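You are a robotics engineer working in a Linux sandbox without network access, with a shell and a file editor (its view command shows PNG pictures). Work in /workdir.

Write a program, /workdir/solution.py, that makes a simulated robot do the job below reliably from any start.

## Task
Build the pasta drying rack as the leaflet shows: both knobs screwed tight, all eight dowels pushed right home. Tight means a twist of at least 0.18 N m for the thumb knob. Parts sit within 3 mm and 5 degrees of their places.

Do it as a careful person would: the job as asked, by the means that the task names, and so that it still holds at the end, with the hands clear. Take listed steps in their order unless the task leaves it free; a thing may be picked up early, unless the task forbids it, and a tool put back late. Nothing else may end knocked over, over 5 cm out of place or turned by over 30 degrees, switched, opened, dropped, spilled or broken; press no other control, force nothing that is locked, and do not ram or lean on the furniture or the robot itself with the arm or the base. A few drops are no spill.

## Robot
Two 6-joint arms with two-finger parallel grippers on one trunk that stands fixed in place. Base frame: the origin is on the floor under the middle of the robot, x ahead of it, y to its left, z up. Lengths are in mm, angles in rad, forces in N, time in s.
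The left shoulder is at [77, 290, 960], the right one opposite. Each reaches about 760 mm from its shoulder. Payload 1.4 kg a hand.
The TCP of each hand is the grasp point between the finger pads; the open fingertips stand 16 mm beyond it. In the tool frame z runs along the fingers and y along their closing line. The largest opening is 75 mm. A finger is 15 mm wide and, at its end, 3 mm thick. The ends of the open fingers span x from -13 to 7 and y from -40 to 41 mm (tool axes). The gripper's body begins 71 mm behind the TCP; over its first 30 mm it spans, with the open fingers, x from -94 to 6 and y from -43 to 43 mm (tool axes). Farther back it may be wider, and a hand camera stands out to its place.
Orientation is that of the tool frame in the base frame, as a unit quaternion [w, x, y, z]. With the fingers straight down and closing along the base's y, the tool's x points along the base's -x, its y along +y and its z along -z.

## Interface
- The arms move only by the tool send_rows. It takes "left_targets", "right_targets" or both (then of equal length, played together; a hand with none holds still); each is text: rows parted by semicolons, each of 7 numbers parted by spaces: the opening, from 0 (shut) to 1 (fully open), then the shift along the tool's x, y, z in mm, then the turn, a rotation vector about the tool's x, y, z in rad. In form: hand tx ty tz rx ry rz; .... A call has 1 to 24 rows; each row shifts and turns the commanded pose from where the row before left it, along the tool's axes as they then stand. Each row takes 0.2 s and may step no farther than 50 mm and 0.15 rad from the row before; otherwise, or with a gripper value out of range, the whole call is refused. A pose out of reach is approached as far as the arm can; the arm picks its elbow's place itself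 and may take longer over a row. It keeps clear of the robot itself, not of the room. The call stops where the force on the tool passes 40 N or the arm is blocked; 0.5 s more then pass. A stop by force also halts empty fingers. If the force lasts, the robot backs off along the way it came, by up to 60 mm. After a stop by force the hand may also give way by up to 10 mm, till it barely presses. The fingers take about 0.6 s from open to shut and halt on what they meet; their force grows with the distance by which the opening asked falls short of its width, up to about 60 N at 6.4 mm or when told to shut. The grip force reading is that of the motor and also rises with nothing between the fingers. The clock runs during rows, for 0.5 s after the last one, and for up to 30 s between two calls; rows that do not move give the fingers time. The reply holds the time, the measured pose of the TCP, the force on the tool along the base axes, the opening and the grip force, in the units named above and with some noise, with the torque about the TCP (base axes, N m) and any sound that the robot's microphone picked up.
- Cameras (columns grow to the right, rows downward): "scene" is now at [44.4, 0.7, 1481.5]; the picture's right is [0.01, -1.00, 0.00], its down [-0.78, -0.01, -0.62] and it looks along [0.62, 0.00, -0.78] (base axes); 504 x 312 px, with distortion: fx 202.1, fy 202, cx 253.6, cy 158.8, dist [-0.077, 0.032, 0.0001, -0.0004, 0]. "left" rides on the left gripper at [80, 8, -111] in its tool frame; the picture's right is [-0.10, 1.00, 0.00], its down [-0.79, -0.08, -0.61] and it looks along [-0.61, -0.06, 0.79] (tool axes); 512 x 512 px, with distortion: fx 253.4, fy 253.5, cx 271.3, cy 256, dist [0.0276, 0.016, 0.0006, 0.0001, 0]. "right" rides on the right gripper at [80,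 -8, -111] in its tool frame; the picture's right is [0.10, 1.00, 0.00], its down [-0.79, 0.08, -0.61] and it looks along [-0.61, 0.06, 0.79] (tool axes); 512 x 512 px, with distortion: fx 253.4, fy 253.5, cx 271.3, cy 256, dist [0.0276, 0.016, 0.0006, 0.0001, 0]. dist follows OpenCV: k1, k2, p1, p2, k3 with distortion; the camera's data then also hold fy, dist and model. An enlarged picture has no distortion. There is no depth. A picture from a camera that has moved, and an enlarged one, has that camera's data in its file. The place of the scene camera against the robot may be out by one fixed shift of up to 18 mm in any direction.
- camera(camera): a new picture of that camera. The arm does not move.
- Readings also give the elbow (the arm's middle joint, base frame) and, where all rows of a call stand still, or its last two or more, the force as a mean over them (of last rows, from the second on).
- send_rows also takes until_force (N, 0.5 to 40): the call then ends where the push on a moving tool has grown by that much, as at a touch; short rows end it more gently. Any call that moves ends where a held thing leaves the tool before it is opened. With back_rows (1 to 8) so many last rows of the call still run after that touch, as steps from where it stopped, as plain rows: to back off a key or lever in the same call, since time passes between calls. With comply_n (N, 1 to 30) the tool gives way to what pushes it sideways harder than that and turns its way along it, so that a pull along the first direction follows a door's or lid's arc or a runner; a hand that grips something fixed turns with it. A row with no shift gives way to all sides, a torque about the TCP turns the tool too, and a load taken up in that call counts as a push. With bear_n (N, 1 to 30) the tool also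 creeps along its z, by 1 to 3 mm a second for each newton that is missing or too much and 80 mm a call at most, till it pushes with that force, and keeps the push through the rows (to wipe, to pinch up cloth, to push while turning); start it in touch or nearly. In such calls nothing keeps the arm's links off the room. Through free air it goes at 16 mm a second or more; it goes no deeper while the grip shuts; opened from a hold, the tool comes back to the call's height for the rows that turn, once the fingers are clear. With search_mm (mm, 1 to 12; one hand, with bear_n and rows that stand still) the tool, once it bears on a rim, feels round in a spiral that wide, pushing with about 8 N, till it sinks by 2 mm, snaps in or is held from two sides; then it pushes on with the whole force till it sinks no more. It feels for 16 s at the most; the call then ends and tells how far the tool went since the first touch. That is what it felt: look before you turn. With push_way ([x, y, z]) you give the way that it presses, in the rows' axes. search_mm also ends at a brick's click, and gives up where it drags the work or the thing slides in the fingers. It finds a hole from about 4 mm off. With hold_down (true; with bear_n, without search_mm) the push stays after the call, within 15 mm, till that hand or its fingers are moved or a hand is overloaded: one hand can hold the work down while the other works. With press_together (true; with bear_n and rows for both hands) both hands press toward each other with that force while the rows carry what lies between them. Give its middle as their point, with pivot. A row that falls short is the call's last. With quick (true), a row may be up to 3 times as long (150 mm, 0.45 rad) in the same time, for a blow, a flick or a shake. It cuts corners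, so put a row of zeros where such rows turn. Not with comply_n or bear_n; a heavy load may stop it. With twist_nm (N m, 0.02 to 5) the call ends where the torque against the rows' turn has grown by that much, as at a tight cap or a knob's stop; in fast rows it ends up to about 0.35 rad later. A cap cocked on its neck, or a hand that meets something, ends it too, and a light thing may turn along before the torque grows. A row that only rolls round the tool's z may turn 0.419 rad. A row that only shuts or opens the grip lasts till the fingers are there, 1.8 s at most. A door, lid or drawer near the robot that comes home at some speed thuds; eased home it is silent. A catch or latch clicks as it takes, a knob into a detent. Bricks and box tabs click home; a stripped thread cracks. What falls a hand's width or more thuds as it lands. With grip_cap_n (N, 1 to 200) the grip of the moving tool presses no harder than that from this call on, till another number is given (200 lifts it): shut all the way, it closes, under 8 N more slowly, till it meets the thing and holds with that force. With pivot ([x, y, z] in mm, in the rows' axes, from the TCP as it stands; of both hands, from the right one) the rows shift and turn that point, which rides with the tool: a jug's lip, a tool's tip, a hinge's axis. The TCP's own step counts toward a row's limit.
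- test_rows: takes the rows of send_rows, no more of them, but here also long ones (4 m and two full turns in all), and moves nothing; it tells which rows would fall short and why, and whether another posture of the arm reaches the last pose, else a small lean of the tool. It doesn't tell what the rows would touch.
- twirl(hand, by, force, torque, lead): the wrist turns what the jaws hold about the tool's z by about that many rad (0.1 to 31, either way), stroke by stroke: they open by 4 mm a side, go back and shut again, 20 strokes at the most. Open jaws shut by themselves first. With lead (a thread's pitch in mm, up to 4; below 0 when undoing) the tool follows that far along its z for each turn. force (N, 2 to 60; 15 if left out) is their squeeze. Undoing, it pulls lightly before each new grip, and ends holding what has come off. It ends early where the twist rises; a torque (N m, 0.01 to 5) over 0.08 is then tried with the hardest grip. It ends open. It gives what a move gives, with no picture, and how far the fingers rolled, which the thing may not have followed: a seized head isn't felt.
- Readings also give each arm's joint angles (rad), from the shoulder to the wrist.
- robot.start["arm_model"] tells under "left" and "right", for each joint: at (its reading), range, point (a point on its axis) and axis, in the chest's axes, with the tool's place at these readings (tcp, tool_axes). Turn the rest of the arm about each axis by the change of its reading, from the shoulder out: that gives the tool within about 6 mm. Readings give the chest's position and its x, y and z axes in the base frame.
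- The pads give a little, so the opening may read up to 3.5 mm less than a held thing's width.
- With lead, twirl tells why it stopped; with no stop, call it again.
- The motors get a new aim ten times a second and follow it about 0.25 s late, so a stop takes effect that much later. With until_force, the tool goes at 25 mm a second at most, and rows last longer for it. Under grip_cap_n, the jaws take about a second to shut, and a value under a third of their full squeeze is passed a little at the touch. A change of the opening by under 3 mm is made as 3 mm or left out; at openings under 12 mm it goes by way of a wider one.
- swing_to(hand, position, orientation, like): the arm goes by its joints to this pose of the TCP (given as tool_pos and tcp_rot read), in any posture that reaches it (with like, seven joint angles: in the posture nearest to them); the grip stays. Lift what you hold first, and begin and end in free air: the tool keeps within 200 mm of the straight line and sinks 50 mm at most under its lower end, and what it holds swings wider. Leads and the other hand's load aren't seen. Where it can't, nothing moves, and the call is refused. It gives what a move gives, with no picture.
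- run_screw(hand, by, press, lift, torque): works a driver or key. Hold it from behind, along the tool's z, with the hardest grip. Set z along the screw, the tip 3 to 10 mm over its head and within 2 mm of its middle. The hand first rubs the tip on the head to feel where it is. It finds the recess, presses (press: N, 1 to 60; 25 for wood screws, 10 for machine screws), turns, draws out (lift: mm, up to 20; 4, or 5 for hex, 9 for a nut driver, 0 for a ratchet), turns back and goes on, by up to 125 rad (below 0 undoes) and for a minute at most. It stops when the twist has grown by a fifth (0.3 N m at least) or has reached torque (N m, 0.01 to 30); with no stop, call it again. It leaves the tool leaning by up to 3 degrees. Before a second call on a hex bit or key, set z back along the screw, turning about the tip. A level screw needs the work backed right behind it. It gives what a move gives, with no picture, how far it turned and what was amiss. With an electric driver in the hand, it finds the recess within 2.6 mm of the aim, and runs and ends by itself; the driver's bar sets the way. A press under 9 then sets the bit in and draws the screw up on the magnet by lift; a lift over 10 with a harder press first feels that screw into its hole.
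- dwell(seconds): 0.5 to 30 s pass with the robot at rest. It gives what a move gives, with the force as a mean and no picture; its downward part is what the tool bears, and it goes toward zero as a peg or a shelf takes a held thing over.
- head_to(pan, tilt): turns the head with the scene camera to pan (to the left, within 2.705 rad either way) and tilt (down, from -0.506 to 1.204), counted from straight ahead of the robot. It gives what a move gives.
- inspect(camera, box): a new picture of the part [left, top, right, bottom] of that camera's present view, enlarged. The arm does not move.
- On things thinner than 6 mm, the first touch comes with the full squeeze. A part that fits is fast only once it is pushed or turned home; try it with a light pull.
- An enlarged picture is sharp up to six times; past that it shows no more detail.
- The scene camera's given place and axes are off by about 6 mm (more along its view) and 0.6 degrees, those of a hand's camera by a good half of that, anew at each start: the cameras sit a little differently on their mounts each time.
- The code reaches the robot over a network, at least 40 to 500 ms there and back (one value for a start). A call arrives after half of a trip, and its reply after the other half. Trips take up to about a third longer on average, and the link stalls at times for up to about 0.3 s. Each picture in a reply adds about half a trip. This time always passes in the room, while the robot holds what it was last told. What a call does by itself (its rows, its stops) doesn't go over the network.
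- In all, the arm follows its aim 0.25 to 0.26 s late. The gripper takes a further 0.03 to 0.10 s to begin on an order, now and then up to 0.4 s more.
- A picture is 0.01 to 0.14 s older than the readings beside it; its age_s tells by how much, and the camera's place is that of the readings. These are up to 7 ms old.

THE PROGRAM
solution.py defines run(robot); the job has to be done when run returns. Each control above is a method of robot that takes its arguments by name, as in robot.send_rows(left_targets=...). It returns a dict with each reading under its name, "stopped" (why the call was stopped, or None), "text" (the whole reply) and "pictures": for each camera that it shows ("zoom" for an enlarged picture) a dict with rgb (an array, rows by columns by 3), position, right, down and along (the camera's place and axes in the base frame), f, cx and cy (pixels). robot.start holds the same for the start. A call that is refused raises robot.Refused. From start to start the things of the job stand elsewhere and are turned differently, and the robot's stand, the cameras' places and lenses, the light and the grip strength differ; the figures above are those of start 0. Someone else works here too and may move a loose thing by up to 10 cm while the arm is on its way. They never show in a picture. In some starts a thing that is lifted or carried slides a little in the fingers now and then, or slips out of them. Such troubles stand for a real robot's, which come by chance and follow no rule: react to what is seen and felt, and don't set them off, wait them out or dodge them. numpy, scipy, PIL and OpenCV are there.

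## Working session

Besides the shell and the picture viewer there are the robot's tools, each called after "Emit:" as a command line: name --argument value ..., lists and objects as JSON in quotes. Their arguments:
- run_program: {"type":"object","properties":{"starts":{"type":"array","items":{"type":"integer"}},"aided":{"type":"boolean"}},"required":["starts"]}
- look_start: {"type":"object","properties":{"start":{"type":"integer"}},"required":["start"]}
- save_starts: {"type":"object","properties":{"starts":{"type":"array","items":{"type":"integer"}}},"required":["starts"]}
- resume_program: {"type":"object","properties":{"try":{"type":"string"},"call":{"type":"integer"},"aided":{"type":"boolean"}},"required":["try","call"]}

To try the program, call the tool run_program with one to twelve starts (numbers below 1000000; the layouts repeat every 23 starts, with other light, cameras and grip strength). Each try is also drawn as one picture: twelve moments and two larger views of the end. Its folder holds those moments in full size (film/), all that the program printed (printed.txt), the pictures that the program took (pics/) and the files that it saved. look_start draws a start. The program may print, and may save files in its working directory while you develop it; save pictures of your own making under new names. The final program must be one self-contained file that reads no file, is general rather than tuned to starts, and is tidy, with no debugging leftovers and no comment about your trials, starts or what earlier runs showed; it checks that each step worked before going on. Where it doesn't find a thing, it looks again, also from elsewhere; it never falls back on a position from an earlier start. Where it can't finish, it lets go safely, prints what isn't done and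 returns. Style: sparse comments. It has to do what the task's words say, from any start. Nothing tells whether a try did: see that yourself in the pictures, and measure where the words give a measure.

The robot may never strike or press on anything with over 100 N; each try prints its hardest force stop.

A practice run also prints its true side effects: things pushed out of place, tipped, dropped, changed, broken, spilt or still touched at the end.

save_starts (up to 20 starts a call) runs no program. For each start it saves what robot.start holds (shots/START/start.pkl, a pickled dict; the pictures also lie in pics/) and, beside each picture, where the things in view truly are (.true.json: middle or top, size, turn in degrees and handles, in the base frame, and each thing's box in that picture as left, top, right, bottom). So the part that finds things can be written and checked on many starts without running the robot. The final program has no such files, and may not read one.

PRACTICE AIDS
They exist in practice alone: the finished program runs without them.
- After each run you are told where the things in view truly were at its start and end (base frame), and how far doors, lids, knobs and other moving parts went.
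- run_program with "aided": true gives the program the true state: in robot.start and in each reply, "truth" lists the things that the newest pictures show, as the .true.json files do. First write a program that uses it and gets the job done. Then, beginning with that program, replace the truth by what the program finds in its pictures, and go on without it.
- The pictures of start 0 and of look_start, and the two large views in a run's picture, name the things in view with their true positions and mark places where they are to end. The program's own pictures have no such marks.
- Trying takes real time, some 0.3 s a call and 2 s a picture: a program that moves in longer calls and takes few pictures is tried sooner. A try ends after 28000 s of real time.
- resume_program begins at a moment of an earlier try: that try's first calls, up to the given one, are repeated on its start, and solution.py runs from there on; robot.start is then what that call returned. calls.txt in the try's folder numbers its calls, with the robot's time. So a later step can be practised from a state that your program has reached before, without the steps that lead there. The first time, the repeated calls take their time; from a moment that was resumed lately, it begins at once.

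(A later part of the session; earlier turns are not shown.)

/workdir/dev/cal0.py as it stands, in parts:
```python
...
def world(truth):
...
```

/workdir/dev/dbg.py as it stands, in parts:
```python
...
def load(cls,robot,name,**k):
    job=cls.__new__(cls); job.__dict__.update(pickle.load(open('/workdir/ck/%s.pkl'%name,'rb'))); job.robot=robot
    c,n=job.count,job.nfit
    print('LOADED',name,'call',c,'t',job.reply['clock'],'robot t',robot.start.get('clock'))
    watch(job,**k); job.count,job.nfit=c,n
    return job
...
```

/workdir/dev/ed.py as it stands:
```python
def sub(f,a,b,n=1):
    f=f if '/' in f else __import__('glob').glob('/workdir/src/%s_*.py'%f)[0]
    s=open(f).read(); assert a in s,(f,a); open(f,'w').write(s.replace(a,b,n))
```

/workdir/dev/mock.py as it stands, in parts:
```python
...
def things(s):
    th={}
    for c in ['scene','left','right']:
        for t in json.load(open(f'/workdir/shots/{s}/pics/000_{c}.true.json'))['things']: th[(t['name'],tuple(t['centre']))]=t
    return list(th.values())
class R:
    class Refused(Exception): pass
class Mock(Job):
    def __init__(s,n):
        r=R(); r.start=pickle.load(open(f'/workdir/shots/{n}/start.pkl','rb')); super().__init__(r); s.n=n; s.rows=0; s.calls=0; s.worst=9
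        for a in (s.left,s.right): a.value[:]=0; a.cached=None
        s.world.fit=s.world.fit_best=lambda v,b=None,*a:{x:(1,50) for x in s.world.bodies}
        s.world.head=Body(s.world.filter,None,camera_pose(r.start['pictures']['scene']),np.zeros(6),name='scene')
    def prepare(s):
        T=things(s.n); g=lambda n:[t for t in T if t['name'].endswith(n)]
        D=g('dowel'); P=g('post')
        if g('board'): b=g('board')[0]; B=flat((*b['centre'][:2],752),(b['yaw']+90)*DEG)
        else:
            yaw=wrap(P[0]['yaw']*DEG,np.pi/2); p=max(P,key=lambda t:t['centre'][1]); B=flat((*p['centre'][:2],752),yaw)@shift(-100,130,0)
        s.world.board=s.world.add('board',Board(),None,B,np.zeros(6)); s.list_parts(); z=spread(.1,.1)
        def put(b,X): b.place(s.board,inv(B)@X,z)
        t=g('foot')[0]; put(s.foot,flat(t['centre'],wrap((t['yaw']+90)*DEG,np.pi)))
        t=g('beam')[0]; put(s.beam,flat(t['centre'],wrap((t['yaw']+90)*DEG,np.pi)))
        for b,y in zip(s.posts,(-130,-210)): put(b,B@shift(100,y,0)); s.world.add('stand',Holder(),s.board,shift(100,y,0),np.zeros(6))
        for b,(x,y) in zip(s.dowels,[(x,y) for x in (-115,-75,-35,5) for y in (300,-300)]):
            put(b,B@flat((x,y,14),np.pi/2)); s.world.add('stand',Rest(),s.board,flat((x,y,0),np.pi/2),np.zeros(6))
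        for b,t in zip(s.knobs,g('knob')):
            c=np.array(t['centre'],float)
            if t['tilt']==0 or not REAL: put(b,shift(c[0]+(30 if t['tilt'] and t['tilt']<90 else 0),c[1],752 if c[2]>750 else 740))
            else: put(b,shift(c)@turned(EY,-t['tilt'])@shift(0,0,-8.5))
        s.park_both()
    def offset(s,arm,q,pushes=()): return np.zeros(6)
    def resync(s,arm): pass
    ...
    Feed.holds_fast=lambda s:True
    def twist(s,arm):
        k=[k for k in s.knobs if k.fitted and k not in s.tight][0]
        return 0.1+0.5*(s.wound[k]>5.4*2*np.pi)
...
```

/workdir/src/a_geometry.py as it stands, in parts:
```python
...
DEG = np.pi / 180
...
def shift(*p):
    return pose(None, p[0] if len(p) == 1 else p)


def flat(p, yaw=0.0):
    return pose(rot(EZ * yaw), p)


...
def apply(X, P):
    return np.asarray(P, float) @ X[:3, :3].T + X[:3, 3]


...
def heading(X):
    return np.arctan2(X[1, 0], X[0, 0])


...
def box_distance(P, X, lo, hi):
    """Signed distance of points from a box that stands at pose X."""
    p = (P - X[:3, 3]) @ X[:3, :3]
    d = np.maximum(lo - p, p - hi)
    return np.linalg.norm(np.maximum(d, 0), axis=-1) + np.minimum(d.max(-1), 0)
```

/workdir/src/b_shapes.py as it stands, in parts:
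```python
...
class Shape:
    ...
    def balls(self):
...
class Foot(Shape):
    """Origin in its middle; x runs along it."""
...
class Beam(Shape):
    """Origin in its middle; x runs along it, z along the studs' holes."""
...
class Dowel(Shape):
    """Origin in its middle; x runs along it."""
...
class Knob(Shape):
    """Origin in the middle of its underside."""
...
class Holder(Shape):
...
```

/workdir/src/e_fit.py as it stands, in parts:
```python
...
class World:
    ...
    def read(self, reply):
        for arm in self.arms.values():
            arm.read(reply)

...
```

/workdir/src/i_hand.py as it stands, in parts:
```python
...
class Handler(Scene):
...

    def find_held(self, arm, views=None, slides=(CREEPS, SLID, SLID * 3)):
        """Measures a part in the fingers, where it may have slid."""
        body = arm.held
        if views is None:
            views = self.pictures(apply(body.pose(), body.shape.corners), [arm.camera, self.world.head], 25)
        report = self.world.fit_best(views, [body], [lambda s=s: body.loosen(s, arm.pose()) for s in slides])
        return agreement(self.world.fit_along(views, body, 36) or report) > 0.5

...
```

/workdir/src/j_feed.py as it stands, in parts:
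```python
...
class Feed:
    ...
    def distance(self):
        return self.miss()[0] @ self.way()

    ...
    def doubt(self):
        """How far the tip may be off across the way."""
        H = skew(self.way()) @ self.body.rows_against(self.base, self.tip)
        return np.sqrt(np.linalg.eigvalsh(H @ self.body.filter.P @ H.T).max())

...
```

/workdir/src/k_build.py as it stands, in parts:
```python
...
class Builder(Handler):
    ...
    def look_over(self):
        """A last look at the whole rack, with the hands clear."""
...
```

```bash
cd /workdir/dev; python3 - <<'EOF'
s=open('mock.py').read()
s=s.replace("r.start=pickle.load(open(f'/workdir/shots/{n}/start.pkl','rb'))","r.start=pickle.load(open(f'/workdir/shots/{n%23}/start.pkl','rb'))")
s=s.replace("T=things(s.n); g=","T=things(s.n) if s.n<1000 else random_things(s.n); g=")
s=s.replace("class R:",'''def random_things(n):
    r=np.random.default_rng(n); U=r.uniform
    while True:
        B=flat((U(425,585),U(-45,110),752),U(-3,3)*DEG)
        F=flat((20,0,10)) if r.random()<.35 else flat((U(-95,55),U(-20,40),10),U(-25,25)*DEG)
        M=flat((19,155,15)) if r.random()<.25 else flat((U(-135,45),U(100,185),15),U(-17,17)*DEG)
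        K=[shift(U(-15,55),U(-178,-100),8),shift(U(-160,-75),U(-170,-80),8)]
        P=[shift(100,y,112) for y in (-130,-210)]
        items=[(F,Foot()),(M,Beam())]+[(k@shift(0,0,-8),Knob()) for k in K]+[(p@shift(0,0,-112),Holder()) for p in P]+[(flat((x,y,14),np.pi/2),Dowel()) for x in (-115,-75,-35,5) for y in (300,-300)]
        ok=all((box_distance(apply(X,a.balls()[:,:3]),Y,*b.boxes[0])-a.balls()[:,3]).min()>10 for i,(Y,b) in enumerate(items[:4]) for X,a in items[i+1:])
        if ok: break
    t=lambda name,X:dict(name=name,centre=(B@X)[:3,3].tolist(),yaw=heading(B@X)/DEG-90,tilt=0)
    return [t('board',np.eye(4)),t('foot',F),t('beam',M)]+[t('knob',k) for k in K]+[t('post',p) for p in P]
class R:''')
s=s.replace("    def offset(s","    def look_over(s): s.looked_over=True\n    def offset(s")
s=s.replace("s.world.fit=s.world.fit_best=","s.world.fit_along=lambda *a:{}; s.world.fit=s.world.fit_best=")
s=s.replace("def twist(s,arm):","def twist(s,arm,X):")
s=s.replace("def find_held","def find_held")
open('mock.py','w').write(s)
EOF
(OMP_NUM_THREADS=1 PYTHONPATH=.:$PYTHONPATH timeout 550 python3 mock.py 16 18 0 1 2 3 4 5 6 7 8 > /tmp/m1.txt &  OMP_NUM_THREADS=1 PYTHONPATH=.:$PYTHONPATH timeout 550 python3 mock.py 9 10 11 12 13 14 15 17 19 20 21 22 > /tmp/m2.txt; wait); cat /tmp/m1.txt /tmp/m2.txt | grep -v "turned\|^$" | cut -c1-150 | head -120
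```

```text
== 16 foot [461. -14. 762.] 0 calls 657 rows 1330 6s
TROUBLE the knob would not take the thread
TROUBLE the knob would not take the thread
TROUBLE the knob would not take the thread
TROUBLE the knob would not take the thread
TROUBLE the knob would not take the thread
TROUBLE the knob would not take the thread
FAILED the knob would not take the thread
== 18 foot [413.  -2. 762.] 0 calls 615 rows 2539 8s
   swing right 45.0 81.0 -14.999999999999998
   swing left 45.0 -3.0 -99.0
== 0 foot [495.   1. 762.] 2 calls 810 rows 2103 7s
   swing left 29.999999999999996 -18.0 -75.0
TROUBLE the knob would not take the thread
TROUBLE the knob would not take the thread
TROUBLE the knob would not take the thread
TROUBLE the knob would not take the thread
TROUBLE the knob would not take the thread
TROUBLE the knob would not take the thread
FAILED the knob would not take the thread
== 1 foot [426. 128. 762.] 0 calls 661 rows 1322 7s
TROUBLE the knob would not take the thread
TROUBLE the knob would not take the thread
TROUBLE the knob would not take the thread
TROUBLE the knob would not take the thread
TROUBLE the knob would not take the thread
TROUBLE the knob would not take the thread
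FAILED the knob would not take the thread
== 2 foot [417.  72. 762.] 0 calls 818 rows 2210 14s
   swing left 50.0 21.0 -75.0
TROUBLE the knob would not take the thread
TROUBLE the knob would not take the thread
TROUBLE the knob would not take the thread
TROUBLE the knob would not take the thread
TROUBLE the knob would not take the thread
TROUBLE the knob would not take the thread
FAILED the knob would not take the thread
== 3 foot [419.  -1. 762.] 0 calls 690 rows 1310 6s
TROUBLE the knob would not take the thread
TROUBLE the knob would not take the thread
TROUBLE the knob would not take the thread
TROUBLE the knob would not take the thread
TROUBLE the knob would not take the thread
TROUBLE the knob would not take the thread
FAILED the knob would not take the thread
== 4 foot [459.  10. 762.] 0 calls 660 rows 1307 6s
TROUBLE the knob would not take the thread
TROUBLE the knob would not take the thread
TROUBLE the knob would not take the thread
TROUBLE the knob would not take the thread
TROUBLE the knob would not take the thread
TROUBLE the knob would not take the thread
FAILED the knob would not take the thread
== 5 foot [418.  -4. 762.] 0 calls 678 rows 1296 7s
TROUBLE the knob would not take the thread
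TROUBLE the knob would not take the thread
TROUBLE the knob would not take the thread
TROUBLE the knob would not take the thread
TROUBLE the knob would not take the thread
TROUBLE the knob would not take the thread
FAILED the knob would not take the thread
== 6 foot [406.  56. 762.] 0 calls 661 rows 1291 7s
TROUBLE the knob would not take the thread
TROUBLE the knob would not take the thread
TROUBLE the knob would not take the thread
TROUBLE the knob would not take the thread
TROUBLE the knob would not take the thread
TROUBLE the knob would not take the thread
FAILED the knob would not take the thread
== 7 foot [420.  28. 762.] 0 calls 657 rows 1314 7s
TROUBLE the knob would not take the thread
TROUBLE the knob would not take the thread
TROUBLE the knob would not take the thread
TROUBLE the knob would not take the thread
TROUBLE the knob would not take the thread
TROUBLE the knob would not take the thread
FAILED the knob would not take the thread
== 8 foot [416.  50. 762.] 0 calls 689 rows 2642 11s
   swing left 45.0 18.0 -75.0
   swing left 40.0 3.0 -93.0
== 9 foot [464.  34. 762.] 0 calls 862 rows 2203 7s
   swing left 45.0 12.0 -66.0
TROUBLE the knob would not take the thread
TROUBLE the knob would not take the thread
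TROUBLE the knob would not take the thread
TROUBLE the knob would not take the thread
TROUBLE the knob would not take the thread
TROUBLE the knob would not take the thread
FAILED the knob would not take the thread
== 10 foot [448.  -5. 762.] 0 calls 1165 rows 2695 9s
TROUBLE the knob would not take the thread
TROUBLE the knob would not take the thread
TROUBLE the knob would not take the thread
   swing right 45.0 69.0 -6.0
TROUBLE the knob would not take the thread
TROUBLE the knob would not take the thread
TROUBLE the knob would not take the thread
TROUBLE the knob would not take the thread
TROUBLE the knob would not take the thread
TROUBLE the knob would not take the thread
FAILED the knob would not take the thread
== 11 foot [469. -12. 762.] 0 calls 692 rows 1352 6s
TROUBLE the knob would not take the thread
TROUBLE the knob would not take the thread
TROUBLE the knob would not take the thread
TROUBLE the knob would not take the thread
TROUBLE the knob would not take the thread
TROUBLE the knob would not take the thread
FAILED the knob would not take the thread
== 12 foot [417.  11. 762.] 0 calls 678 rows 1295 6s
TROUBLE the knob would not take the thread
TROUBLE the knob would not take the thread
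TROUBLE the knob would not take the thread
TROUBLE the knob would not take the thread
TROUBLE the knob would not take the thread
TROUBLE the knob would not take the thread
FAILED the knob would not take the thread
== 13 foot [451.   9. 762.] -2 calls 817 rows 2107 12s
   swing left 45.0 6.0 -69.0
TROUBLE the knob would not take the thread
```

```bash
cd /workdir/dev; cat > /tmp/e.py <<'EOF'
from ed import sub
sub('k',''' + 2 * feed.doubt() or feed.distance() < -4:''',''' + 2 * feed.doubt():''')
EOF
python3 - < /tmp/e.py; cat > mocks.sh <<'EOF'
#!/bin/bash
# mocks.sh FROM TO: planning on layouts, two at a time
cd /workdir/dev; export OMP_NUM_THREADS=1 PYTHONPATH=.:$PYTHONPATH
python3 mock.py $(seq $1 2 $2) > /tmp/m1.txt & python3 mock.py $(seq $(($1+1)) 2 $2) > /tmp/m2.txt; wait
cat /tmp/m1.txt /tmp/m2.txt | grep -v "turned\|^$" | awk '/^==/{printf "\n%s",$0;next} /swing/{printf " | %s %.0f %.0f",$2,$3,$4-$5;next} {printf "\n   %s",$0}' | uniq -c | cut -c6-170
EOF
chmod +x mocks.sh; timeout 570 ./mocks.sh 0 22
```

```text
 1 
 1 == 0 foot [495.   1. 762.] 2 calls 608 rows 2535 11s | left 30 57 | left 40 96
 1 == 2 foot [417.  72. 762.] 0 calls 599 rows 2595 21s | left 50 96 | left 40 96
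 1 == 4 foot [459.  10. 762.] 0 calls 609 rows 2549 12s | left 45 72 | left 40 96
 1 == 6 foot [406.  56. 762.] 0 calls 600 rows 2559 12s | left 45 93 | left 40 96
 1 == 8 foot [416.  50. 762.] 0 calls 591 rows 2531 12s | left 45 93 | left 40 96
 1 == 10 foot [448.  -5. 762.] 0 calls 616 rows 2555 10s | right 45 75 | right 40 96
 1 == 12 foot [417.  11. 762.] 0 calls 593 rows 2508 8s | left 45 96 | left 45 96
 1 == 14 foot [416.  -6. 762.] 0 calls 596 rows 2523 10s | right 45 96 | right 45 96
 1 == 16 foot [461. -14. 762.] 0 calls 613 rows 2606 9s | right 45 72 | right 40 93
 1 == 18 foot [413.  -2. 762.] 0 calls 599 rows 2520 9s | right 45 96 | left 45 96
 1 == 20 foot [461.  -2. 762.] 0 calls 613 rows 2609 10s | right 45 63 | left 40 96
 1 == 22 foot [415. -11. 762.] 0 calls 590 rows 2509 9s | right 45 96 | left 45 96
 1 == 1 foot [426. 128. 762.] 0 calls 597 rows 2572 15s | left 45 96 | left 40 96
 1 == 3 foot [419.  -1. 762.] 0 calls 606 rows 2595 18s | left 45 96
 1       fetch right knob 6 [ 0.52  0.   20.11] [-0.34  0.   -0.94]
 1       lay down right knob [ 301.05 -144.62  752.5 ] | left 40 93
 1 == 5 foot [418.  -4. 762.] 0 calls 593 rows 2518 12s | left 45 96 | right 45 96
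 1 == 7 foot [420.  28. 762.] 0 calls 592 rows 2527 10s | left 45 96 | right 40 96
 1 == 9 foot [464.  34. 762.] 0 calls 610 rows 2590 8s | left 45 78 | right 40 96
 1 == 11 foot [469. -12. 762.] 0 calls 606 rows 2528 9s | right 35 60 | left 40 96
 1 == 13 foot [451.   9. 762.] -2 calls 598 rows 2476 15s | left 45 75 | left 40 96
 1 == 15 foot [455. -33. 762.] 0 calls 595 rows 2545 10s | right 45 84 | right 45 96
 1 == 17 foot [468.  77. 762.] 0 calls 591 rows 2561 9s | left 45 90 | left 40 96
 1 == 19 foot [447. -20. 762.] 0 calls 594 rows 2632 13s | right 45 84 | left 40 96
 1 == 21 foot [460.   2. 762.] 0 calls 612 rows 2576 9s | left 45 63 | left 40 96
```

```bash
cd /workdir/dev; timeout 575 ./mocks.sh 1000 1079 | cut -c3-150
```

```text
 
 == 1000 foot [418.  39. 762.] 0 calls 602 rows 2581 11s | left 45 93 | left 40 96
 == 1002 foot [411.   3. 762.] 0 calls 591 rows 2532 11s | left 45 96 | left 45 96
 == 1004 foot [414.  -5. 762.] 0 calls 590 rows 2506 10s | right 45 96 | left 35 96
 == 1006 foot [419.  58. 762.] 0 calls 599 rows 2576 10s | left 45 93 | right 40 96
 == 1008 foot [415.  70. 762.] 0 calls 594 rows 2593 11s | left 50 96 | left 40 96
 == 1010 foot [421.  44. 762.] 0 calls 597 rows 2570 11s | left 45 93 | left 40 96
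 == 1012 foot [424.  66. 762.] 0 calls 597 rows 2553 11s | left 50 96 | left 40 96
 == 1014 foot [413.  26. 762.] 0 calls 593 rows 2541 9s | left 45 93 | left 40 96
 == 1016 foot [424.  -3. 762.] 0 calls 601 rows 2552 10s | right 45 93 | right 45 96
 == 1018 foot [433.   5. 762.] 0 calls 599 rows 2549 10s | left 45 87 | right 40 96
 == 1020 foot [436.   9. 762.] -3 calls 587 rows 2511 9s | left 45 87 | right 40 96
 == 1022 foot [417. 102. 762.] 0 calls 592 rows 2543 10s | left 45 96 | right 35 96
 == 1024 foot [451.  23. 762.] 0 calls 594 rows 2566 10s | left 45 84 | right 40 96
 == 1026 foot [422.  37. 762.] 0 calls 596 rows 2516 10s | left 45 96 | left 40 96
 == 1028 foot [466.  15. 762.] 0 calls 611 rows 2564 9s | left 45 66 | left 40 96
 == 1030 foot [416.  -8. 762.] 0 calls 600 rows 2521 9s | right 45 96 | right 45 96
 == 1032 foot [409.  32. 762.] 0 calls 603 rows 2587 11s
       fetch left beam 12 [-44.31   0.    -3.94] [-0.17  0.    0.98]
       lay down left beam [509.95 316.63 767.5 ] | left 45 96 | left 40 96
 == 1034 foot [423.  48. 762.] 0 calls 601 rows 2602 12s | left 45 93 | left 40 93
 == 1036 foot [422.  69. 762.] 0 calls 598 rows 2562 9s | left 45 96 | left 40 96
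 == 1038 foot [466.  75. 762.] -1 calls 583 rows 2528 14s | left 45 90 | left 40 96
 == 1040 foot [473.  85. 762.] 0 calls 608 rows 2578 11s | left 45 87 | right 40 96
 == 1042 foot [481.  87. 762.] 0 calls 594 rows 2560 9s | left 45 84 | right 40 96
 == 1044 foot [465. -14. 762.] 0 calls 598 rows 2577 10s | right 45 66 | right 35 96
 == 1046 foot [411.  96. 762.] 0 calls 597 rows 2568 10s | left 45 96 | left 40 96
 == 1048 foot [457.  -2. 762.] 0 calls 603 rows 2561 10s | left 45 66 | left 40 96
 == 1050 foot [415.  12. 762.] 0 calls 604 rows 2510 10s | left 45 93 | right 40 96
 == 1052 foot [419.  19. 762.] 0 calls 603 rows 2564 10s | left 45 93 | right 40 96
 == 1054 foot [460.  69. 762.] 0 calls 596 rows 2599 11s | left 45 93 | right 40 96
 == 1056 foot [489.  -9. 762.] 0 calls 622 rows 2601 10s | left 30 54 | left 40 93
 == 1058 foot [466.  34. 762.] 0 calls 606 rows 2530 15s | left 45 75 | right 40 96
 == 1060 foot [492.  19. 762.] 0 calls 622 rows 2549 9s | left 30 54 | right 40 96
 == 1062 foot [451.  -5. 762.] 0 calls 610 rows 2544 10s | right 45 75 | right 40 96
 == 1064 foot [416.  11. 762.] 0 calls 592 rows 2505 9s | left 45 96 | left 45 96
 == 1066 foot [417.  39. 762.] 0 calls 598 rows 2549 11s | left 45 96 | left 40 96
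 == 1068 foot [467.  75. 762.] 0 calls 590 rows 2561 10s | left 45 90 | left 40 96
 == 1070 foot [420. 133. 762.] 0 calls 594 rows 2606 10s | left 45 93 | left 40 96
 == 1072 foot [419.  18. 762.] 0 calls 593 rows 2512 10s | left 45 93 | right 40 96
 == 1074 foot [497.   1. 762.] 0 calls 622 rows 2634 10s | left 30 54 | right 40 96
 == 1076 foot [416.  -8. 762.] 0 calls 598 rows 2567 9s | right 45 96 | right 45 96
 == 1078 foot [483.  -5. 762.] 0 calls 618 rows 2568 9s | left 30 57 | right 40 96
 == 1001 foot [477.   4. 762.] 0 calls 608 rows 2595 10s | left 30 60 | left 40 93
 == 1003 foot [413.  -2. 762.] 0 calls 593 rows 2493 11s | right 45 96 | left 35 96
 == 1005 foot [416. -11. 762.] 0 calls 598 rows 2526 10s | right 45 96 | right 45 96
 == 1007 foot [416.  72. 762.] 0 calls 591 rows 2551 11s | left 50 96 | left 40 96
 == 1009 foot [414.   5. 762.] 0 calls 594 rows 2512 9s | left 45 96 | right 35 96
 == 1011 foot [423. -10. 762.] 0 calls 598 rows 2605 10s | right 45 93 | right 45 96
 == 1013 foot [464.  -8. 762.] 0 calls 601 rows 2546 10s | right 45 66 | left 40 96
 == 1015 foot [413.  19. 762.] 0 calls 598 rows 2526 9s | left 45 96 | left 40 96
 == 1017 foot [423.  38. 762.] 0 calls 598 rows 2539 11s | left 45 96 | left 40 96
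 == 1019 foot [417.   9. 762.] 0 calls 592 rows 2517 9s | left 45 96 | left 45 96
 == 1021 foot [415.  -1. 762.] 0 calls 595 rows 2556 9s | left 45 96 | left 40 93
 == 1023 foot [459.  19. 762.] 0 calls 611 rows 2544 10s | left 45 75 | left 35 96
 == 1025 foot [476.  72. 762.] -2 calls 597 rows 2561 10s | left 45 81 | right 40 96
 == 1027 foot [409.  42. 762.] 0 calls 591 rows 2497 10s | left 45 96 | left 40 96
 == 1029 foot [479. 102. 762.] -2 calls 592 rows 2570 10s | left 45 90 | right 40 96
 == 1031 foot [426. 104. 762.] 0 calls 596 rows 2562 11s | left 45 96 | left 40 96
 == 1033 foot [424.  -5. 762.] 0 calls 602 rows 2549 10s | right 45 96 | right 45 96
 == 1035 foot [410.  -6. 762.] 0 calls 593 rows 2501 10s | right 45 96 | left 45 96
 == 1037 foot [497.  42. 762.] 0 calls 621 rows 2563 10s | left 30 54 | left 40 96
 == 1039 foot [452.   4. 762.] 0 calls 614 rows 2577 9s | left 45 72 | left 40 96
 == 1041 foot [421.  71. 762.] 0 calls 593 rows 2543 11s | left 45 96 | left 40 96
 == 1043 foot [418. -13. 762.] 0 calls 592 rows 2534 9s | right 45 96 | right 40 96
 == 1045 foot [479.  15. 762.] 0 calls 615 rows 2542 10s | left 30 60 | left 40 96
 == 1047 foot [502.  31. 762.] 0 calls 620 rows 2574 10s | left 30 54 | left 40 96
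 == 1049 foot [415.  40. 762.] 0 calls 591 rows 2518 10s | left 45 96 | left 40 96
 == 1051 foot [458. -15. 762.] 0 calls 613 rows 2564 10s | right 45 72 | right 35 96
 == 1053 foot [434.  42. 762.] 0 calls 603 rows 2601 11s | left 45 93 | right 40 96
 == 1055 foot [412.   0. 762.] 0 calls 600 rows 2528 10s | left 45 96 | left 45 96
 == 1057 foot [419.  41. 762.] 0 calls 599 rows 2599 11s | left 45 93 | left 40 96
 == 1059 foot [417.  -5. 762.] 0 calls 600 rows 2559 11s | left 45 96 | right 45 96
 == 1061 foot [433.  10. 762.] 0 calls 602 rows 2587 11s | left 45 93 | right 40 96
 == 1063 foot [492.  96. 762.] 0 calls 595 rows 2576 10s | left 45 78 | right 40 96
 == 1065 foot [493.  21. 762.] 0 calls 622 rows 2563 10s | left 30 54 | right 40 96
 == 1067 foot [487.  95. 762.] 0 calls 593 rows 2544 15s | left 45 81 | right 40 96
 == 1069 foot [422.  71. 762.] 0 calls 591 rows 2515 10s | left 45 96 | left 40 96
 == 1071 foot [436.  48. 762.] 0 calls 600 rows 2578 10s | left 45 93 | left 40 96
 == 1073 foot [420.  39. 762.] 0 calls 591 rows 2533 9s | left 45 93 | left 40 96
 == 1075 foot [471. 125. 762.] 0 calls 589 rows 2505 11s | left 45 96 | left 40 96
 == 1077 foot [484. -33. 762.] 0 calls 621 rows 2660 14s | right 35 57 | right 40 96
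 == 1079 foot [486. 101. 762.] 0 calls 595 rows 2592 10s | left 45 84 | right 40 96
```

```bash
cd /workdir; ls; wc -l src/*.py
```

```text
bak
ck
dev
pics
runs
shots
solution.py
src
start0
tab.py
   142 src/a_geometry.py
   263 src/b_shapes.py
   102 src/c_picture.py
   323 src/d_model.py
   211 src/e_fit.py
   121 src/f_find.py
   262 src/g_motion.py
   257 src/h_scene.py
   291 src/i_hand.py
   193 src/j_feed.py
   377 src/k_build.py
    83 src/l_run.py
  2625 total
```

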